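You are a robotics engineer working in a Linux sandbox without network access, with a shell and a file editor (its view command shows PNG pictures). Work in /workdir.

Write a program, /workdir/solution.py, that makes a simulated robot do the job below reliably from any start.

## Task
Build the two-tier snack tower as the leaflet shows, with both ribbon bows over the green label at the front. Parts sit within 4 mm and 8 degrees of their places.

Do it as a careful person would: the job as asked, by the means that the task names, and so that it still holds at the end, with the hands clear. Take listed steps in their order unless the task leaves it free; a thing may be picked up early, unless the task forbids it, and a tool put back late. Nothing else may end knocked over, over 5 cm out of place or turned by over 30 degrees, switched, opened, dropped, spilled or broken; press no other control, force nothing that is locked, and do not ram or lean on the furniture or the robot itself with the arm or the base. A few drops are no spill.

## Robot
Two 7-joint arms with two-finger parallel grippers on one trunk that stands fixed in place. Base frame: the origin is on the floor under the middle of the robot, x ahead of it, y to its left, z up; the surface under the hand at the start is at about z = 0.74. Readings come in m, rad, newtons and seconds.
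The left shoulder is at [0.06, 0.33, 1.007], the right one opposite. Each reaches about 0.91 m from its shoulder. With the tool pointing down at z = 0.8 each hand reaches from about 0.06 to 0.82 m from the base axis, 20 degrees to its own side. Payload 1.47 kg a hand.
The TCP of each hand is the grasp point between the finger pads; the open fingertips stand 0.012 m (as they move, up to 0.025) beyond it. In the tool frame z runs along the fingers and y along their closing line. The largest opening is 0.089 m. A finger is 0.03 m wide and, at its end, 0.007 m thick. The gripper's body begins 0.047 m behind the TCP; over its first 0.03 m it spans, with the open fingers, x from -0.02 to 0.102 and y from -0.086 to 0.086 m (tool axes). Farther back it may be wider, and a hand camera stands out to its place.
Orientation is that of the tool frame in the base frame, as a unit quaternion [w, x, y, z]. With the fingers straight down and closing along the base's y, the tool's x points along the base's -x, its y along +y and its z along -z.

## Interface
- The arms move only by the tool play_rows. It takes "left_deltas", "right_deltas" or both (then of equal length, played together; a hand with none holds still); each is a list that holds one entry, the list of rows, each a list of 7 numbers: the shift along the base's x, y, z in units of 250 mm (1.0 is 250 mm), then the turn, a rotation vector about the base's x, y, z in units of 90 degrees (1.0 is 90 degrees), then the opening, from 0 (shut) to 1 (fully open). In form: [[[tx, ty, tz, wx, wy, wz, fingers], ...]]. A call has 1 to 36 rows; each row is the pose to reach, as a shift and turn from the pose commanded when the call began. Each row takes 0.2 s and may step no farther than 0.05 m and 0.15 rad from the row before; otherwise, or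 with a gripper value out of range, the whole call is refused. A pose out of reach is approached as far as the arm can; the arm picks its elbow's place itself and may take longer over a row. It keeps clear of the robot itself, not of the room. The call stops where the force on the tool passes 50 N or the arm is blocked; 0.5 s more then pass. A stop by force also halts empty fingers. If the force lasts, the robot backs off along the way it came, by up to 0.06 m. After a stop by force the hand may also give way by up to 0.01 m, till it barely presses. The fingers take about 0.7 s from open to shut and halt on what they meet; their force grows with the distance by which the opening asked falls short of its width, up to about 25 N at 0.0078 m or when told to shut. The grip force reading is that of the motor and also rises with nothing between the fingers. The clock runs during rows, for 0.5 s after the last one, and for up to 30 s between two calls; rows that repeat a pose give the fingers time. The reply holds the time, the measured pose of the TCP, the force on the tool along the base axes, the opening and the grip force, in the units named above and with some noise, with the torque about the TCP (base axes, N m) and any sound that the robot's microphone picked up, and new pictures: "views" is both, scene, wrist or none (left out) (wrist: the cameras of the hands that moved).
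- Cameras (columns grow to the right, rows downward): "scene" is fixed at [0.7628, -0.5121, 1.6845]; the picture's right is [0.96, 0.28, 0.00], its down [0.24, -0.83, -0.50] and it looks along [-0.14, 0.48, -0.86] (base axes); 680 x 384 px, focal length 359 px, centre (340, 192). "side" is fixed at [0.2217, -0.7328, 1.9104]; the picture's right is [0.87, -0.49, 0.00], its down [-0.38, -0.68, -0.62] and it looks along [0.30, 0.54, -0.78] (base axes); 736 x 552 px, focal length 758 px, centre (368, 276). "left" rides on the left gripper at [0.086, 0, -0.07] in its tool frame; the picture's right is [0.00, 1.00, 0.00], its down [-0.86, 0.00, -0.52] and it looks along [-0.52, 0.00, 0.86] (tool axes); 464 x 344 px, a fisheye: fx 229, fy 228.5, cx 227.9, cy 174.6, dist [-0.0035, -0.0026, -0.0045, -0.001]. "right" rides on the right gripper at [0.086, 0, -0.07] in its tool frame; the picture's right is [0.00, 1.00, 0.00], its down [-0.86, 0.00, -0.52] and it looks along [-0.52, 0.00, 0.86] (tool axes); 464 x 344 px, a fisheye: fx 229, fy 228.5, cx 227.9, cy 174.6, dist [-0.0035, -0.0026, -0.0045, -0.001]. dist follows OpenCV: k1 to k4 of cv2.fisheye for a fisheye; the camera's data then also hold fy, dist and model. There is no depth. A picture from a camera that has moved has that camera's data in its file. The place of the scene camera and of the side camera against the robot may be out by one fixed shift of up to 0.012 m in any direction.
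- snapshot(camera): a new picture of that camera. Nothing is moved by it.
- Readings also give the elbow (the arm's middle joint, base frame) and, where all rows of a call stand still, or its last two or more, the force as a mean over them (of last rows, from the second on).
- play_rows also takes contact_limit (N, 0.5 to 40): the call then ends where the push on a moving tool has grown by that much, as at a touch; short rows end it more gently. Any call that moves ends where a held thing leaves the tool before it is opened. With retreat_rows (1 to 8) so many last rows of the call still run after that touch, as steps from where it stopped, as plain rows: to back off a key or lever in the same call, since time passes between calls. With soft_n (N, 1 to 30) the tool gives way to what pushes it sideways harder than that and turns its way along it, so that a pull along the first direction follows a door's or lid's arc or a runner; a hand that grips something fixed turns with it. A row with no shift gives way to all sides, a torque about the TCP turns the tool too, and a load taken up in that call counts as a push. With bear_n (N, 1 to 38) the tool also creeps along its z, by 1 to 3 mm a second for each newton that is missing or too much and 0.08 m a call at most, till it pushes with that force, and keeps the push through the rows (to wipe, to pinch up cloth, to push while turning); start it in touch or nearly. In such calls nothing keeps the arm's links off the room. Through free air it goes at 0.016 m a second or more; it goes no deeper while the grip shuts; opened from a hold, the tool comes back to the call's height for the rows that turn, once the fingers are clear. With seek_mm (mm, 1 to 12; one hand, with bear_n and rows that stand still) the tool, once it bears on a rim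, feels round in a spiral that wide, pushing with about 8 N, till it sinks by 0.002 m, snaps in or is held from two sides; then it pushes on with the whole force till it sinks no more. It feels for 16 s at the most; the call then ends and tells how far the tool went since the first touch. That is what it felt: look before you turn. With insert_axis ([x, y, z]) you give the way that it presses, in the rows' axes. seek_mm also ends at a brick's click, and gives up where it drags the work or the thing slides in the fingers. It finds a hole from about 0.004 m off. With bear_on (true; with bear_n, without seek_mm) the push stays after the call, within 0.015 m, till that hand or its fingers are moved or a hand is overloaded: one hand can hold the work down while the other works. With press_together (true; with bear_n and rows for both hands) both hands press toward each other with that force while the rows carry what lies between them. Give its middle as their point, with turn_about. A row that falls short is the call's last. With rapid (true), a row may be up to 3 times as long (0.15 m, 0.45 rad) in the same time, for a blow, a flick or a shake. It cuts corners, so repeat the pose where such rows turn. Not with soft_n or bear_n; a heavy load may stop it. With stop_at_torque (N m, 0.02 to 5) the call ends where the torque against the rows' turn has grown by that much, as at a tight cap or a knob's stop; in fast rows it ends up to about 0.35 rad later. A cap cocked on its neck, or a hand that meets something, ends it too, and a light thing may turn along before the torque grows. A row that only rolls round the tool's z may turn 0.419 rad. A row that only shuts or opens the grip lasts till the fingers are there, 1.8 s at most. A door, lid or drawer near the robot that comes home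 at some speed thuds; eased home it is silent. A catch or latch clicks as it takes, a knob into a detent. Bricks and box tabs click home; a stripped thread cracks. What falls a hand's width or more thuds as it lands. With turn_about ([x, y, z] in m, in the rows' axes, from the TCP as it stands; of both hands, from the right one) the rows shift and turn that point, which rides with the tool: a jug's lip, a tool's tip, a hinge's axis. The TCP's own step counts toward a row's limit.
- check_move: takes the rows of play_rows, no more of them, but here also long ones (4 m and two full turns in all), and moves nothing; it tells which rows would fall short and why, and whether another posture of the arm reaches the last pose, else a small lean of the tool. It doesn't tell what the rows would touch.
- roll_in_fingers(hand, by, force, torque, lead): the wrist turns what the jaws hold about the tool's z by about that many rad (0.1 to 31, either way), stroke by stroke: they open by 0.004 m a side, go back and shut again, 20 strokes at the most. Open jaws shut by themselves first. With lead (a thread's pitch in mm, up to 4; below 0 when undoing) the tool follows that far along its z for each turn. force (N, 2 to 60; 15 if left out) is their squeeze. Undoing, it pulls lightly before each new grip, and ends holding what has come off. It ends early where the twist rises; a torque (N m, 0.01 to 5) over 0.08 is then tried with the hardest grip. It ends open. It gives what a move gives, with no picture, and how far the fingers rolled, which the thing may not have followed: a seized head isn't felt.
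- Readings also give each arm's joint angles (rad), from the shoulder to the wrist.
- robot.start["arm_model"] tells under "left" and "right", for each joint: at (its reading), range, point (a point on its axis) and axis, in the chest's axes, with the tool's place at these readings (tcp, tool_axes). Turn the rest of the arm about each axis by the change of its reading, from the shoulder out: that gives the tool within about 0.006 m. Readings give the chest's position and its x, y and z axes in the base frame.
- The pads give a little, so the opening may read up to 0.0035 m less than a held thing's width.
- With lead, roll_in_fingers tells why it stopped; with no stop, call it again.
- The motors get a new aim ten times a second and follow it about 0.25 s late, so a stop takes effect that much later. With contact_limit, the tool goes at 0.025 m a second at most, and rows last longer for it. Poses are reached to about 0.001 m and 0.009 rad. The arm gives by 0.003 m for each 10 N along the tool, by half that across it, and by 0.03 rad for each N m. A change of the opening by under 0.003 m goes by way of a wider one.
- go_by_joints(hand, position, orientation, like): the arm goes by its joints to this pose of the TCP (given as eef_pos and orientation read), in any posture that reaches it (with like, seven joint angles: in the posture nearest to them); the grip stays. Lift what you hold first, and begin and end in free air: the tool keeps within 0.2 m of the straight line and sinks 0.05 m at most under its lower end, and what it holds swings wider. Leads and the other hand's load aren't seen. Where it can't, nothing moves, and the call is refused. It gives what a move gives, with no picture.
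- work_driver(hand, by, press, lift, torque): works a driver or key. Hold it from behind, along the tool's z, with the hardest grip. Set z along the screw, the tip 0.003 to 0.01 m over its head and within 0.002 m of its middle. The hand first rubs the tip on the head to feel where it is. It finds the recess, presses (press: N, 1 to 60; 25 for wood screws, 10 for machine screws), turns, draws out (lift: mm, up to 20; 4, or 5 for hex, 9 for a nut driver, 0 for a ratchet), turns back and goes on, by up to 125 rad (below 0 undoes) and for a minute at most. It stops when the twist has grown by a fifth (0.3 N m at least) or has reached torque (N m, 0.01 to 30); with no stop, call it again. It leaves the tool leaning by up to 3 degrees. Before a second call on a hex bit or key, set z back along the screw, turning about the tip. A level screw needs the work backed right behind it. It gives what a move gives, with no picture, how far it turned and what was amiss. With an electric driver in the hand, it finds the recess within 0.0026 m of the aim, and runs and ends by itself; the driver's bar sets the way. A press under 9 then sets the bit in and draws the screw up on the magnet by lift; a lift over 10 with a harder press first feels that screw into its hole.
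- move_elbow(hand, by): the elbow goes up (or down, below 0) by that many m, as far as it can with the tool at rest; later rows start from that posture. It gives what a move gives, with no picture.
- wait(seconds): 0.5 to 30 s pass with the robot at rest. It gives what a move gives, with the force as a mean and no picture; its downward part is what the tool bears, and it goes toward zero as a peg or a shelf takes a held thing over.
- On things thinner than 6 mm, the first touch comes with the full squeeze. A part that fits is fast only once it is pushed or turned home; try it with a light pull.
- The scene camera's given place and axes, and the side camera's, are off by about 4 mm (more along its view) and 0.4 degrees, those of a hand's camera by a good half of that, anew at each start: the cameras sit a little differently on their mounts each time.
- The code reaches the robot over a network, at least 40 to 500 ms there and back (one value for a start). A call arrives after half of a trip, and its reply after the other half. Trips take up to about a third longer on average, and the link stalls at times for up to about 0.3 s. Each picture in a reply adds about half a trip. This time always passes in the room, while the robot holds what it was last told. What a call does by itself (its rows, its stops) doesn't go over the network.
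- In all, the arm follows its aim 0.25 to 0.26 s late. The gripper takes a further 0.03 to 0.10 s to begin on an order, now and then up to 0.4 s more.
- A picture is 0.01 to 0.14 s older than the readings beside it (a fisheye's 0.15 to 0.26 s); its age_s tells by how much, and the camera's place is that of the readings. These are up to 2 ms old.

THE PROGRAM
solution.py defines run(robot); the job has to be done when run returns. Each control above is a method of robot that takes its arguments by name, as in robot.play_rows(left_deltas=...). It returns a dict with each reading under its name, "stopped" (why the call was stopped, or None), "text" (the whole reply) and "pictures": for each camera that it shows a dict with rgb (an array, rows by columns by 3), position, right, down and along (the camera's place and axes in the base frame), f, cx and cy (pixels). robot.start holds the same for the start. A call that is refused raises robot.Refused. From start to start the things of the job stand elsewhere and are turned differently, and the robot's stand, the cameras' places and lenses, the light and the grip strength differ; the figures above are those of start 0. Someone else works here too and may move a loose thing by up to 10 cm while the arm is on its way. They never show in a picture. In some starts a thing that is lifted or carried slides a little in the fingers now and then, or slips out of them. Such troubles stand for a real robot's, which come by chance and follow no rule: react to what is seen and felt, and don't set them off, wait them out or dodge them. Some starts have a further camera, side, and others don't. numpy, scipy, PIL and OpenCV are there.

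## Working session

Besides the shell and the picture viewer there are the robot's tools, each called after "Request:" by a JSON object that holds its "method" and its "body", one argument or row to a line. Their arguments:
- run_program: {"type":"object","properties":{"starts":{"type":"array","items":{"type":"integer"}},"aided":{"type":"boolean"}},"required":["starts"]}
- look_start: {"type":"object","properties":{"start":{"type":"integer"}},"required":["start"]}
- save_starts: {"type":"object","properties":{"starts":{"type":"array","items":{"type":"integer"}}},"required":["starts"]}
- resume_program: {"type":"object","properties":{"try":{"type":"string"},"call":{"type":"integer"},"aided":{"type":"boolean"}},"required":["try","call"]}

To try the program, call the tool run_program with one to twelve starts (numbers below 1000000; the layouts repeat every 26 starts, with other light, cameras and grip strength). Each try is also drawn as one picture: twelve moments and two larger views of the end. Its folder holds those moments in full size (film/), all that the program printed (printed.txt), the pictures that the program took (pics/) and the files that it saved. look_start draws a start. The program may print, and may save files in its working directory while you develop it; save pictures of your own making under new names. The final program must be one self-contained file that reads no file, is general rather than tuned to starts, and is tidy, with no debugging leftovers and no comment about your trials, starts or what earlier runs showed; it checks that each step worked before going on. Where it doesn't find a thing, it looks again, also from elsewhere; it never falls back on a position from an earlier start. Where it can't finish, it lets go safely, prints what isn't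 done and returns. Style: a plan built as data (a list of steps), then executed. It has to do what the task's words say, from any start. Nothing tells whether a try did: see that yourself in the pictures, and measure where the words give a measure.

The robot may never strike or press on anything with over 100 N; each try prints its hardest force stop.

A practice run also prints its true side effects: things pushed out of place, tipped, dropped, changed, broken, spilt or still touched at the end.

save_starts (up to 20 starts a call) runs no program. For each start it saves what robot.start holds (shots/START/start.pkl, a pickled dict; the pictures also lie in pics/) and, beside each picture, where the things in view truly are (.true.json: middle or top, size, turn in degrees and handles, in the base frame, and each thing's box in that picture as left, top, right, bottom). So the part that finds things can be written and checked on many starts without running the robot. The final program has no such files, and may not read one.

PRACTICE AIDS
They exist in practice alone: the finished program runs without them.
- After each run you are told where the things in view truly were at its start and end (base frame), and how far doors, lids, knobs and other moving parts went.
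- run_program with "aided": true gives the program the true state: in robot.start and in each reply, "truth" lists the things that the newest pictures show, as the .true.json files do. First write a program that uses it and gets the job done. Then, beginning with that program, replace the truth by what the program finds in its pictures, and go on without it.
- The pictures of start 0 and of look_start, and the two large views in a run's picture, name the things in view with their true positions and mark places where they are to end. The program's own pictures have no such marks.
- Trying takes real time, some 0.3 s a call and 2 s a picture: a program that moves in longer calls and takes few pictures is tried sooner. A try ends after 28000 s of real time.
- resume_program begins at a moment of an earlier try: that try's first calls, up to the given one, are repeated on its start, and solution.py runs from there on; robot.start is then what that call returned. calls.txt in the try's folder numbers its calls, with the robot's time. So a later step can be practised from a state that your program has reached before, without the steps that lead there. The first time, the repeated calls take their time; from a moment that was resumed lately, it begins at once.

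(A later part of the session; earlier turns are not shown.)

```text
truly, at the end (base frame, m): tower base middle [0.595, -0.06, 0.765], turned -90.0 degrees; pandan wafer pack middle [0.596, -0.126, 0.809], turned 180.0 degrees; chocolate wafer pack middle [0.642, -0.106, 0.809], turned -135.0 degrees; pandan wafer pack middle [0.595, 0.006, 0.809], turned 0.0 degrees; chocolate wafer pack middle [0.549, -0.107, 0.809], turned -45.0 degrees; pandan wafer pack middle [0.662, -0.059, 0.809], turned -90.0 degrees; chocolate wafer pack middle [0.548, -0.013, 0.809], turned -134.0 degrees; pandan wafer pack middle [0.53, -0.06, 0.809], turned -90.0 degrees; chocolate wafer pack middle [0.642, -0.013, 0.809], turned -45.0 degrees; toffee bar middle [0.594, -0.096, 0.9], turned 0.0 degrees; toffee bar middle [0.563, -0.055, 0.913], turned -88.0 degrees; toffee bar middle [0.595, -0.024, 0.9], turned 0.0 degrees; toffee bar middle [0.631, -0.06, 0.9], turned 89.0 degrees; card column middle [0.595, -0.06, 0.81], turned 90.0 degrees; upper tier middle [0.595, -0.06, 0.897], turned 0.0 degrees; large ribbon hoop middle [0.586, -0.059, 0.794], turned -90.0 degrees
Trouble, stand the column in the base's middle: the left arm did not get to the card column.
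Trouble, put a brown pack at the back right of the base: the brown pack slipped out of the fingers.
Trouble, set the upper tier on the column: the upper tier slipped out of the fingers.
Trouble, put a toffee bar at the left of the upper tier: the toffee bar slipped out of the fingers.
Trouble, put a toffee bar at the front of the upper tier: the toffee bar slipped out of the fingers.
Trouble, put a toffee bar at the front of the upper tier: no grip on the toffee bar was found.
Trouble, put a toffee bar at the front of the upper tier: no grip on the toffee bar was found.
Trouble, put a toffee bar at the front of the upper tier: no grip on the toffee bar was found.
Trouble, put a toffee bar at the front of the upper tier: no grip on the toffee bar was found.
Trouble, put a toffee bar at the front of the upper tier: no grip on the toffee bar was found.
Trouble, put a toffee bar at the front of the upper tier: no grip on the toffee bar was found.
Trouble, put a toffee bar at the front of the upper tier: no grip on the toffee bar was found.
Trouble, put a toffee bar at the front of the upper tier: no grip on the toffee bar was found.
Trouble, put a toffee bar at the front of the upper tier: no grip on the toffee bar was found.
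Trouble, put a toffee bar at the front of the upper tier: no grip on the toffee bar was found.
Trouble, put a toffee bar at the front of the upper tier: the toffee bar looks different from close by.
Not done: put a toffee bar at the front of the upper tier.
Not done: lower the small hoop round the bars.
Not done: put the crescent in the post.
Not done: check the whole tower.

start 73: the program ran to its end; ended at 1225 s after 629 calls; force stops 0; side effects: none; picture: runs/022_start73/film.png
truly, at the start (base frame, m): tower base middle [0.595, 0.04, 0.765], turned -90.0 degrees; pandan wafer pack middle [0.461, 0.374, 0.795], turned -131.0 degrees; chocolate wafer pack middle [0.733, 0.079, 0.795], turned 114.0 degrees; pandan wafer pack middle [0.74, 0.293, 0.795], turned 115.0 degrees; chocolate wafer pack middle [0.491, 0.215, 0.795], turned 76.0 degrees; pandan wafer pack middle [0.562, 0.33, 0.795], turned 57.0 degrees; chocolate wafer pack middle [0.785, 0.522, 0.786], turned -124.0 degrees; pandan wafer pack middle [0.389, 0.106, 0.759], turned 169.0 degrees; chocolate wafer pack middle [0.503, 0.312, 0.795], turned -78.0 degrees; toffee bar middle [0.821, 0.353, 0.775], turned 51.0 degrees; toffee bar middle [0.703, 0.526, 0.748], turned 1.0 degrees; toffee bar middle [0.65, 0.314, 0.784], turned 74.0 degrees; toffee bar middle [0.668, 0.443, 0.784], turned 90.0 degrees; card column middle [0.752, -0.008, 0.796], turned 81.0 degrees; upper tier middle [0.69, -0.15, 0.799], turned -90.0 degrees; large ribbon hoop middle [0.58, -0.29, 0.762], turned -90.0 degrees
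truly, at the end (base frame, m): tower base middle [0.595, 0.04, 0.765], turned -90.0 degrees; pandan wafer pack middle [0.595, 0.105, 0.809], turned 0.0 degrees; chocolate wafer pack middle [0.548, 0.088, 0.809], turned -135.0 degrees; pandan wafer pack middle [0.595, -0.026, 0.809], turned 180.0 degrees; chocolate wafer pack middle [0.642, -0.007, 0.809], turned 45.0 degrees; pandan wafer pack middle [0.661, 0.04, 0.809], turned 90.0 degrees; chocolate wafer pack middle [0.548, -0.006, 0.809], turned -45.0 degrees; pandan wafer pack middle [0.528, 0.04, 0.809], turned -90.0 degrees; chocolate wafer pack middle [0.642, 0.086, 0.809], turned 135.0 degrees; toffee bar middle [0.559, 0.04, 0.9], turned -91.0 degrees; toffee bar middle [0.595, 0.076, 0.9], turned -1.0 degrees; toffee bar middle [0.631, 0.039, 0.9], turned 90.0 degrees; toffee bar middle [0.596, 0.004, 0.9], turned 0.0 degrees; card column middle [0.595, 0.04, 0.81], turned 90.0 degrees; upper tier middle [0.595, 0.039, 0.897], turned -90.0 degrees; large ribbon hoop middle [0.586, 0.043, 0.794], turned -90.0 degrees
Trouble, stand the column in the base's middle: the card column slipped out of the fingers.
Trouble, put a brown pack at the back right of the base: the brown pack slipped out of the fingers.
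Trouble, lower the large hoop round the packs: the large hoop slipped out of the fingers.
Trouble, set the upper tier on the column: the upper tier slipped out of the fingers.
Trouble, put a toffee bar at the left of the upper tier: the toffee bar slipped out of the fingers.
The tower is built.

start 75: the program crashed; ended at 2263 s after 1050 calls; force stops 0; side effects: none; picture: runs/022_start75/film.png
truly, at the start (base frame, m): tower base middle [0.565, 0.001, 0.765], turned -83.0 degrees; pandan wafer pack middle [0.819, 0.37, 0.795], turned -102.0 degrees; chocolate wafer pack middle [0.854, 0.251, 0.786], turned -84.0 degrees; pandan wafer pack middle [0.511, 0.274, 0.795], turned -80.0 degrees; chocolate wafer pack middle [0.737, 0.122, 0.795], turned -72.0 degrees; pandan wafer pack middle [0.941, 0.31, 0.786], turned -82.0 degrees; chocolate wafer pack middle [0.544, 0.178, 0.795], turned 97.0 degrees; pandan wafer pack middle [0.686, 0.437, 0.786], turned 22.0 degrees; chocolate wafer pack middle [0.65, 0.273, 0.795], turned -92.0 degrees; toffee bar middle [0.473, 0.449, 0.775], turned 168.0 degrees; toffee bar middle [0.568, 0.309, 0.784], turned 55.0 degrees; toffee bar middle [0.615, 0.365, 0.784], turned -25.0 degrees; toffee bar middle [0.649, 0.151, 0.784], turned 3.0 degrees; card column middle [0.626, -0.202, 0.796], turned -25.0 degrees; upper tier middle [0.74, -0.2, 0.799], turned -90.0 degrees; large ribbon hoop middle [0.631, -0.34, 0.762], turned -90.0 degrees
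truly, at the end (base frame, m): tower base middle [0.585, 0.012, 0.765], turned -90.0 degrees; pandan wafer pack middle [0.585, 0.078, 0.809], turned 0.0 degrees; chocolate wafer pack middle [0.538, 0.059, 0.809], turned -134.0 degrees; pandan wafer pack middle [0.651, 0.013, 0.809], turned -90.0 degrees; chocolate wafer pack middle [0.538, -0.034, 0.809], turned 135.0 degrees; pandan wafer pack middle [0.52, 0.011, 0.809], turned 90.0 degrees; chocolate wafer pack middle [0.632, -0.035, 0.809], turned 45.0 degrees; pandan wafer pack middle [0.585, -0.054, 0.809], turned 0.0 degrees; chocolate wafer pack middle [0.633, 0.059, 0.809], turned 135.0 degrees; toffee bar middle [0.585, -0.025, 0.9], turned -1.0 degrees; toffee bar middle [0.585, 0.049, 0.9], turned -1.0 degrees; toffee bar middle [0.549, 0.012, 0.9], turned -90.0 degrees; toffee bar middle [0.625, 0.012, 0.901], turned -91.0 degrees; card column middle [0.585, 0.012, 0.81], turned -90.0 degrees; upper tier middle [0.585, 0.012, 0.897], turned -1.0 degrees; large ribbon hoop middle [0.577, 0.013, 0.794], turned -90.0 degrees
 was.
Traceback (most recent call last):
  File "solution.py", line 2329, in run
    left = builder.build()
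  File "solution.py", line 2310, in build
    if self.attempt(getattr(self, step.action), step):
       ~~~~~~~~~~~~^^^^^^^^^^^^^^^^^^^^^^^^^^^^^^^^^^
  File "solution.py", line 2298, in attempt
    self.refresh(*points)
    ~~~~~~~~~~~~^^^^^^^^^
  File "solution.py", line 2008, in refresh
    self.update(self.sweep(offset, spin))
                ~~~~~~~~~~^^^^^^^^^^^^^^
  File "solution.py", line 1931, in sweep
    for view in self.look_from(hand, np.r_[self.scene.mat[:2, 3] + (x, y) + offset, SURVEY_HEIGHT], yaw + spin, tilt)]
                ~~~~~~~~~~~~~~^^^^^^^^^^^^^^^^^^^^^^^^^^^^^^^^^^^^^^^^^^^^^^^^^^^^^^^^^^^^^^^^^^^^^^^^^^^^^^^^^^^^^^^
  File "solution.py", line 1922, in look_from
    if not self.stand_at(hand, place, yaw, tilt):
           ~~~~~~~~~~~~~^^^^^^^^^^^^^^^^^^^^^^^^
  File "solution.py", line 1916, in stand_at
    self.go(hand, tools[index], joints[index])
    ~~~~~~~^^^^^^^^^^^^^^^^^^^^^^^^^^^^^^^^^^^
  File "solution.py", line 1900, in go
    hand.travel(target, joints, self.airspace(hand))
    ~~~~~~~~~~~^^^^^^^^^^^^^^^^^^^^^^^^^^^^^^^^^^^^^
  File "solution.py", line 1414, in travel
    if all(self.swing(tool, posture) for tool, posture in way):
       ~~~^^^^^^^^^^^^^^^^^^^^^^^^^^^^^^^^^^^^^^^^^^^^^^^^^^^^
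  File "solution.py", line 1414, in <genexpr>
    if all(self.swing(tool, posture) for tool, posture in way):
           ~~~~~~~~~~^^^^^^^^^^^^^^^
  File "solution.py", line 1359, in swing
    reached = self.arrive(tool, self.link.call(
                                ~~~~~~~~~~~~~~^
  File "solution.py", line 1232, in call
    self.state = getattr(self.robot, control)(**arguments)
                 ~~~~~~~~~~~~~~~~~~~~~~~~~~~~^^^^^^^^^^^^^
  File "solution.py", line 49, in call
    if SABOTAGE and Recorder.count>1050: raise RuntimeError('too long')
                                         ^^^^^^^^^^^^^^^^^^^^^^^^^^^^^^
RuntimeError: too long

start 40: the program ran to its end; ended at 1061 s after 591 calls; force stops 0; side effects: none; picture: runs/022_start40/film.png
truly, at the start (base frame, m): tower base middle [0.595, 0.04, 0.765], turned -90.0 degrees; pandan wafer pack middle [0.66, 0.193, 0.795], turned 70.0 degrees; chocolate wafer pack middle [0.685, 0.512, 0.786], turned -93.0 degrees; pandan wafer pack middle [0.524, 0.354, 0.795], turned 128.0 degrees; chocolate wafer pack middle [0.519, 0.522, 0.786], turned 55.0 degrees; pandan wafer pack middle [0.463, 0.428, 0.795], turned 22.0 degrees; chocolate wafer pack middle [0.701, 0.412, 0.795], turned -66.0 degrees; pandan wafer pack middle [0.375, 0.076, 0.751], turned 100.0 degrees; chocolate wafer pack middle [0.743, 0.042, 0.795], turned 115.0 degrees; toffee bar middle [0.522, 0.44, 0.784], turned -49.0 degrees; toffee bar middle [0.471, 0.261, 0.784], turned 123.0 degrees; toffee bar middle [0.823, 0.389, 0.748], turned 92.0 degrees; toffee bar middle [0.643, 0.339, 0.784], turned 149.0 degrees; card column middle [0.416, 0.006, 0.787], turned -95.0 degrees; upper tier middle [0.69, -0.15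, 0.799], turned -90.0 degrees; large ribbon hoop middle [0.581, -0.29, 0.762], turned -90.0 degrees
truly, at the end (base frame, m): tower base middle [0.595, 0.04, 0.765], turned -90.0 degrees; pandan wafer pack middle [0.661, 0.04, 0.809], turned -90.0 degrees; chocolate wafer pack middle [0.642, -0.007, 0.809], turned 45.0 degrees; pandan wafer pack middle [0.595, -0.026, 0.809], turned 0.0 degrees; chocolate wafer pack middle [0.548, -0.007, 0.809], turned -45.0 degrees; chocolate wafer pack middle [0.642, 0.087, 0.809], turned 135.0 degrees; pandan wafer pack middle [0.528, 0.041, 0.809], turned -90.0 degrees; chocolate wafer pack middle [0.548, 0.086, 0.809], turned 45.0 degrees; toffee bar middle [0.594, 0.004, 0.9], turned 180.0 degrees; toffee bar middle [0.593, 0.076, 0.9], turned 1.0 degrees; toffee bar middle [0.558, 0.04, 0.9], turned 91.0 degrees; toffee bar middle [0.63, 0.041, 0.9], turned -89.0 degrees; card column middle [0.595, 0.041, 0.81], turned 90.0 degrees; upper tier middle [0.594, 0.041, 0.897], turned 91.0 degrees; large ribbon hoop middle [0.586, 0.041, 0.794], turned -89.0 degrees; small ribbon hoop middle [0.586, 0.041, 0.892], turned -89.0 degrees
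Trouble, lower the large hoop round the packs: the large hoop slipped out of the fingers.
Trouble, put a toffee bar at the right of the upper tier: the toffee bar slipped out of the fingers.
Trouble, put a toffee bar at the left of the upper tier: the toffee bar slipped out of the fingers.
Trouble, lower the small hoop round the bars: the small hoop slipped out of the fingers.
The tower is built.

start 43: the program ran to its end; ended at 1650 s after 454 calls; force stops 0; side effects: none; picture: runs/022_start43/film.png
truly, at the start (base frame, m): tower base middle [0.645, 0.04, 0.765], turned -90.0 degrees; pandan wafer pack middle [0.558, 0.411, 0.795], turned 123.0 degrees; chocolate wafer pack middle [0.649, 0.318, 0.795], turned -69.0 degrees; pandan wafer pack middle [0.447, 0.093, 0.751], turned -94.0 degrees; chocolate wafer pack middle [0.613, 0.41, 0.795], turned 85.0 degrees; pandan wafer pack middle [0.872, 0.344, 0.786], turned -19.0 degrees; chocolate wafer pack middle [0.788, 0.524, 0.786], turned -137.0 degrees; pandan wafer pack middle [0.548, 0.234, 0.795], turned -42.0 degrees; chocolate wafer pack middle [0.702, 0.395, 0.795], turned -176.0 degrees; toffee bar middle [0.74, 0.177, 0.784], turned 147.0 degrees; toffee bar middle [0.644, 0.506, 0.775], turned 145.0 degrees; toffee bar middle [0.773, 0.233, 0.784], turned 42.0 degrees; toffee bar middle [0.701, 0.519, 0.775], turned 132.0 degrees; card column middle [0.542, -0.117, 0.796], turned 171.0 degrees; upper tier middle [0.74, -0.15, 0.799], turned -90.0 degrees; large ribbon hoop middle [0.631, -0.29, 0.762], turned -90.0 degrees
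truly, at the end (base frame, m): tower base middle [0.645, 0.04, 0.765], turned -90.0 degrees; pandan wafer pack middle [0.646, -0.026, 0.809], turned -180.0 degrees; chocolate wafer pack middle [0.7, -0.003, 0.818], turned -135.0 degrees; pandan wafer pack middle [0.58, 0.04, 0.809], turned 90.0 degrees; chocolate wafer pack middle [0.414, -0.029, 0.786], turned -150.0 degrees; pandan wafer pack middle [0.645, 0.105, 0.809], turned 0.0 degrees; chocolate wafer pack middle [0.788, 0.524, 0.786], turned -137.0 degrees; pandan wafer pack middle [0.712, 0.041, 0.809], turned 90.0 degrees; chocolate wafer pack middle [0.702, 0.395, 0.795], turned -176.0 degrees; toffee bar middle [0.74, 0.177, 0.784], turned 147.0 degrees; toffee bar middle [0.644, 0.506, 0.775], turned 145.0 degrees; toffee bar middle [0.773, 0.233, 0.784], turned 42.0 degrees; toffee bar middle [0.701, 0.519, 0.775], turned 132.0 degrees; card column middle [0.645, 0.041, 0.81], turned 0.0 degrees; upper tier middle [0.74, -0.15, 0.799], turned -90.0 degrees; large ribbon hoop middle [0.631, -0.29, 0.762], turned -90.0 degrees
Trouble, put a brown pack at the back right of the base: the brown pack slipped out of the fingers.
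Not done: put a brown pack at the back right of the base.
Not done: put a brown pack at the back left of the base.
Not done: put a brown pack at the front right of the base.
Not done: put a brown pack at the front left of the base.
Not done: lower the large hoop round the packs.
Not done: set the upper tier on the column.
Not done: put a toffee bar at the back of the upper tier.
Not done: put a toffee bar at the right of the upper tier.
Not done: put a toffee bar at the left of the upper tier.
Not done: put a toffee bar at the front of the upper tier.
Not done: lower the small hoop round the bars.
Not done: put the crescent in the post.
Not done: check the whole tower.

start 46: the program ran to its end; ended at 1809 s after 807 calls; force stops 0; side effects: none; picture: runs/022_start46/film.png
truly, at the start (base frame, m): tower base middle [0.595, -0.06, 0.765], turned -90.0 degrees; pandan wafer pack middle [0.506, 0.437, 0.786], turned 15.0 degrees; chocolate wafer pack middle [0.532, 0.158, 0.795], turned 121.0 degrees; pandan wafer pack middle [0.706, 0.292, 0.795], turned -57.0 degrees; chocolate wafer pack middle [0.799, 0.216, 0.786], turned 1.0 degrees; pandan wafer pack middle [0.765, 0.276, 0.795], turned -74.0 degrees; chocolate wafer pack middle [0.798, 0.409, 0.786], turned -15.0 degrees; pandan wafer pack middle [0.653, 0.351, 0.795], turned -55.0 degrees; chocolate wafer pack middle [0.641, 0.418, 0.786], turned -83.0 degrees; toffee bar middle [0.562, 0.206, 0.784], turned 24.0 degrees; toffee bar middle [0.491, 0.325, 0.784], turned 89.0 degrees; toffee bar middle [0.41, -0.105, 0.748], turned -92.0 degrees; toffee bar middle [0.515, 0.215, 0.784], turned -135.0 degrees; card column middle [0.38, -0.186, 0.76], turned 1.0 degrees;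 upper tier middle [0.69, -0.25, 0.799], turned -90.0 degrees; large ribbon hoop middle [0.581, -0.39, 0.762], turned -90.0 degrees
truly, at the end (base frame, m): tower base middle [0.595, -0.064, 0.765], turned -90.0 degrees; pandan wafer pack middle [0.594, -0.13, 0.809], turned -180.0 degrees; chocolate wafer pack middle [0.549, -0.018, 0.809], turned -134.0 degrees; pandan wafer pack middle [0.529, -0.065, 0.809], turned -90.0 degrees; chocolate wafer pack middle [0.642, -0.112, 0.809], turned -135.0 degrees; pandan wafer pack middle [0.661, -0.064, 0.809], turned -90.0 degrees; chocolate wafer pack middle [0.642, -0.018, 0.809], turned -45.0 degrees; pandan wafer pack middle [0.595, 0.002, 0.809], turned -180.0 degrees; chocolate wafer pack middle [0.549, -0.111, 0.809], turned -45.0 degrees; toffee bar middle [0.596, -0.1, 0.9], turned -1.0 degrees; toffee bar middle [0.632, -0.064, 0.9], turned -90.0 degrees; toffee bar middle [0.596, -0.028, 0.9], turned 180.0 degrees; toffee bar middle [0.56, -0.064, 0.9], turned -90.0 degrees; card column middle [0.596, -0.065, 0.81], turned -90.0 degrees; upper tier middle [0.596, -0.064, 0.897], turned 0.0 degrees; large ribbon hoop middle [0.589, -0.063, 0.794], turned -91.0 degrees
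Trouble, stand the column in the base's middle: the left arm did not get to the card column.
Trouble, stand the column in the base's middle: the card column is not where it was.
Trouble, put a brown pack at the back right of the base: the brown pack slipped out of the fingers.
Trouble, put a brown pack at the back right of the base: the brown pack slipped out of the fingers.
Trouble, lower the large hoop round the packs: the large hoop slipped out of the fingers.
Trouble, set the upper tier on the column: the upper tier slipped out of the fingers.
Trouble, put a toffee bar at the back of the upper tier: the toffee bar slipped out of the fingers.
The tower is built.
```

```bash
cd /workdir/dev; cat > tools/after.sh <<'E'
# after.sh RUN FROM N : notes from a call on, without routine lines
awk -v k=$2 -F'[][]' '$2>=k' /workdir/runs/$1/notes.txt | grep -v " follow \| STEP \| short .*as much as was asked\| gripped \| down at \|SOUND" | cut -c1-${W:-135} | head -$3
E
for s in 52 43 53 54 72 75; do echo "== $s: $(grep DROP ../runs/022_start$s/notes.txt | awk '{printf "%s%s%s ",$1,$3,$4}')"; done; for s in 52 43; do k=$(grep DROP ../runs/022_start$s/notes.txt | tail -1 | awk -F'[][]' '{print $2}'); bash tools/after.sh 022_start$s $k 17; done
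```

```text
== 52: [150]brownpack 
== 43: [172]brownpack 
== 53: [163]brownpack [357]toffeebar [456]smallhoop 
== 54: [181]brownpack [426]toffeebar [475]toffeebar [683]crescenttopper 
== 72: [196]brownpack [423]toffeebar [519]toffeebar 
== 75: [304]largehoop [363]toffeebar [404]toffeebar [640]crescenttopper 
[150] DROP brown pack 0.025 [ 0.6268 -0.0157  0.9147]
[152] short left [0.0158 0.022  0.0031] the held thing left the tool [ 1.1 -1.7  3. ]
[154] measure brown pack [-1.75  0.83  1.4 ] 0.462 0.255 51
[155] short left [ 0.0037 -0.0012  0.0142] None [ 1.9 -0.3 14.8]
[157] short left [ 0.0052 -0.0019  0.0131] None [ 6.4 -0.8 26.2]
[158] INSERT put a brown pack at the back right of the base [ 9.6  -2.75 37.35] 1.82 [ 1.  -0.8  2.2]
[159] short left [0.0056 0.0003 0.0126] None [ 4.2  0.5 14.8]
[160] short left [-0.0062  0.0003 -0.0142] None [-0.8 -0.7 -0.1]
[161] short left [ 0.0037 -0.0022 -0.007 ] stopped (left hand): the held thing left the tool; the commanded pose is now the measured  [
[161] Trouble, put a brown pack at the back right of the base: the brown pack slipped out of the fingers.
[169] search brown pack resting [ 0.6045 -0.0415  0.7959] -0.129 2.54 0.75
[169] fetch right brown pack [0.4598 0.226  0.795 ] slant 1.21e-06 0.022 0.007 8.63e-06
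[172] track brown pack [-0.21  0.82  0.  ] 0.093 0.841 69
[178] set down [ 0.3575 -0.05    0.74  ] [0. 0. 1.] 0
[180] measure brown pack [ 0.4158 -0.6704  1.0392] 0.566 0.941 51
[186] track brown pack [ 1.7  -0.26  0.  ] 0.477 0.841 69
[195] fetch left brown pack [ 0.3592 -0.0503  0.786 ] slant 0 0.022 0.007 2.36e-07
[172] DROP brown pack 0 [ 0.6905 -0.0063  0.9146]
[174] short left [-0.0001 -0.0003  0.0004] the held thing left the tool [ 0.4 -0.5  0.1]
[174] Trouble, put a brown pack at the back right of the base: the brown pack slipped out of the fingers.
[181] search brown pack resting [ 0.7005 -0.0026  0.8175] 0.969 2.72 0.91
[181] fetch left brown pack [0.6129 0.4102 0.795 ] slant 8.54e-07 0.038 0.007 4.49e-07
[184] track brown pack [-0.59 -0.11  0.  ] 1.25 0.849 73
[190] set down [0.4126 0.04   0.74  ] [0. 0. 1.] 8.54e-07
[192] measure brown pack [-0.0806  0.4454  0.6693] 0.618 1 52
[198] track brown pack [ 0.42 -0.85  0.  ] 0.154 1 73
[198] fetch right brown pack [0.413  0.0392 0.786 ] slant 0 0.038 0.007 9.58e-09
[202] track brown pack [-0.51 -0.64  0.  ] 0.0923 0.904 73
[208] set down [ 0.4126 -0.03    0.74  ] [0. 0. 1.] 0
[210] measure brown pack [-0.8598  0.903   0.8085] 0.0874 1 50
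[216] track brown pack [ 1.14 -0.47  0.  ] 0.00736 0.945 73
[216] fetch left brown pack [ 0.4137 -0.0304  0.786 ] slant 8.54e-07 0.022 0.007 7.6e-09
[220] track brown pack [0.54 0.35 0.  ] 0.112 0.971 69
[226] set down [0.4126 0.04   0.74  ] [0. 0. 1.] 8.54e-07
```

```bash
cd /workdir/dev; ls; wc -l p*.py; ls ../runs | tail -15
```

```text
backup_final_2200.py
base.py
build.sh
camlib.py
env.py
held.pkl
old
old_hand.txt
p0_debug.py
p1_geometry.py
p2_robot.py
p3_view.py
p4_shapes.py
p5_fit.py
p6_scene.py
p7_hand.py
p8_planner.py
p9_builder.py
tools
    62 p0_debug.py
   129 p1_geometry.py
   133 p2_robot.py
   147 p3_view.py
   210 p4_shapes.py
   224 p5_fit.py
   313 p6_scene.py
   211 p7_hand.py
   384 p8_planner.py
   522 p9_builder.py
  2335 total
021_start72
021_start73
021_start75
022_start40
022_start43
022_start46
022_start52
022_start53
022_start54
022_start59
022_start64
022_start69
022_start72
022_start73
022_start75
```

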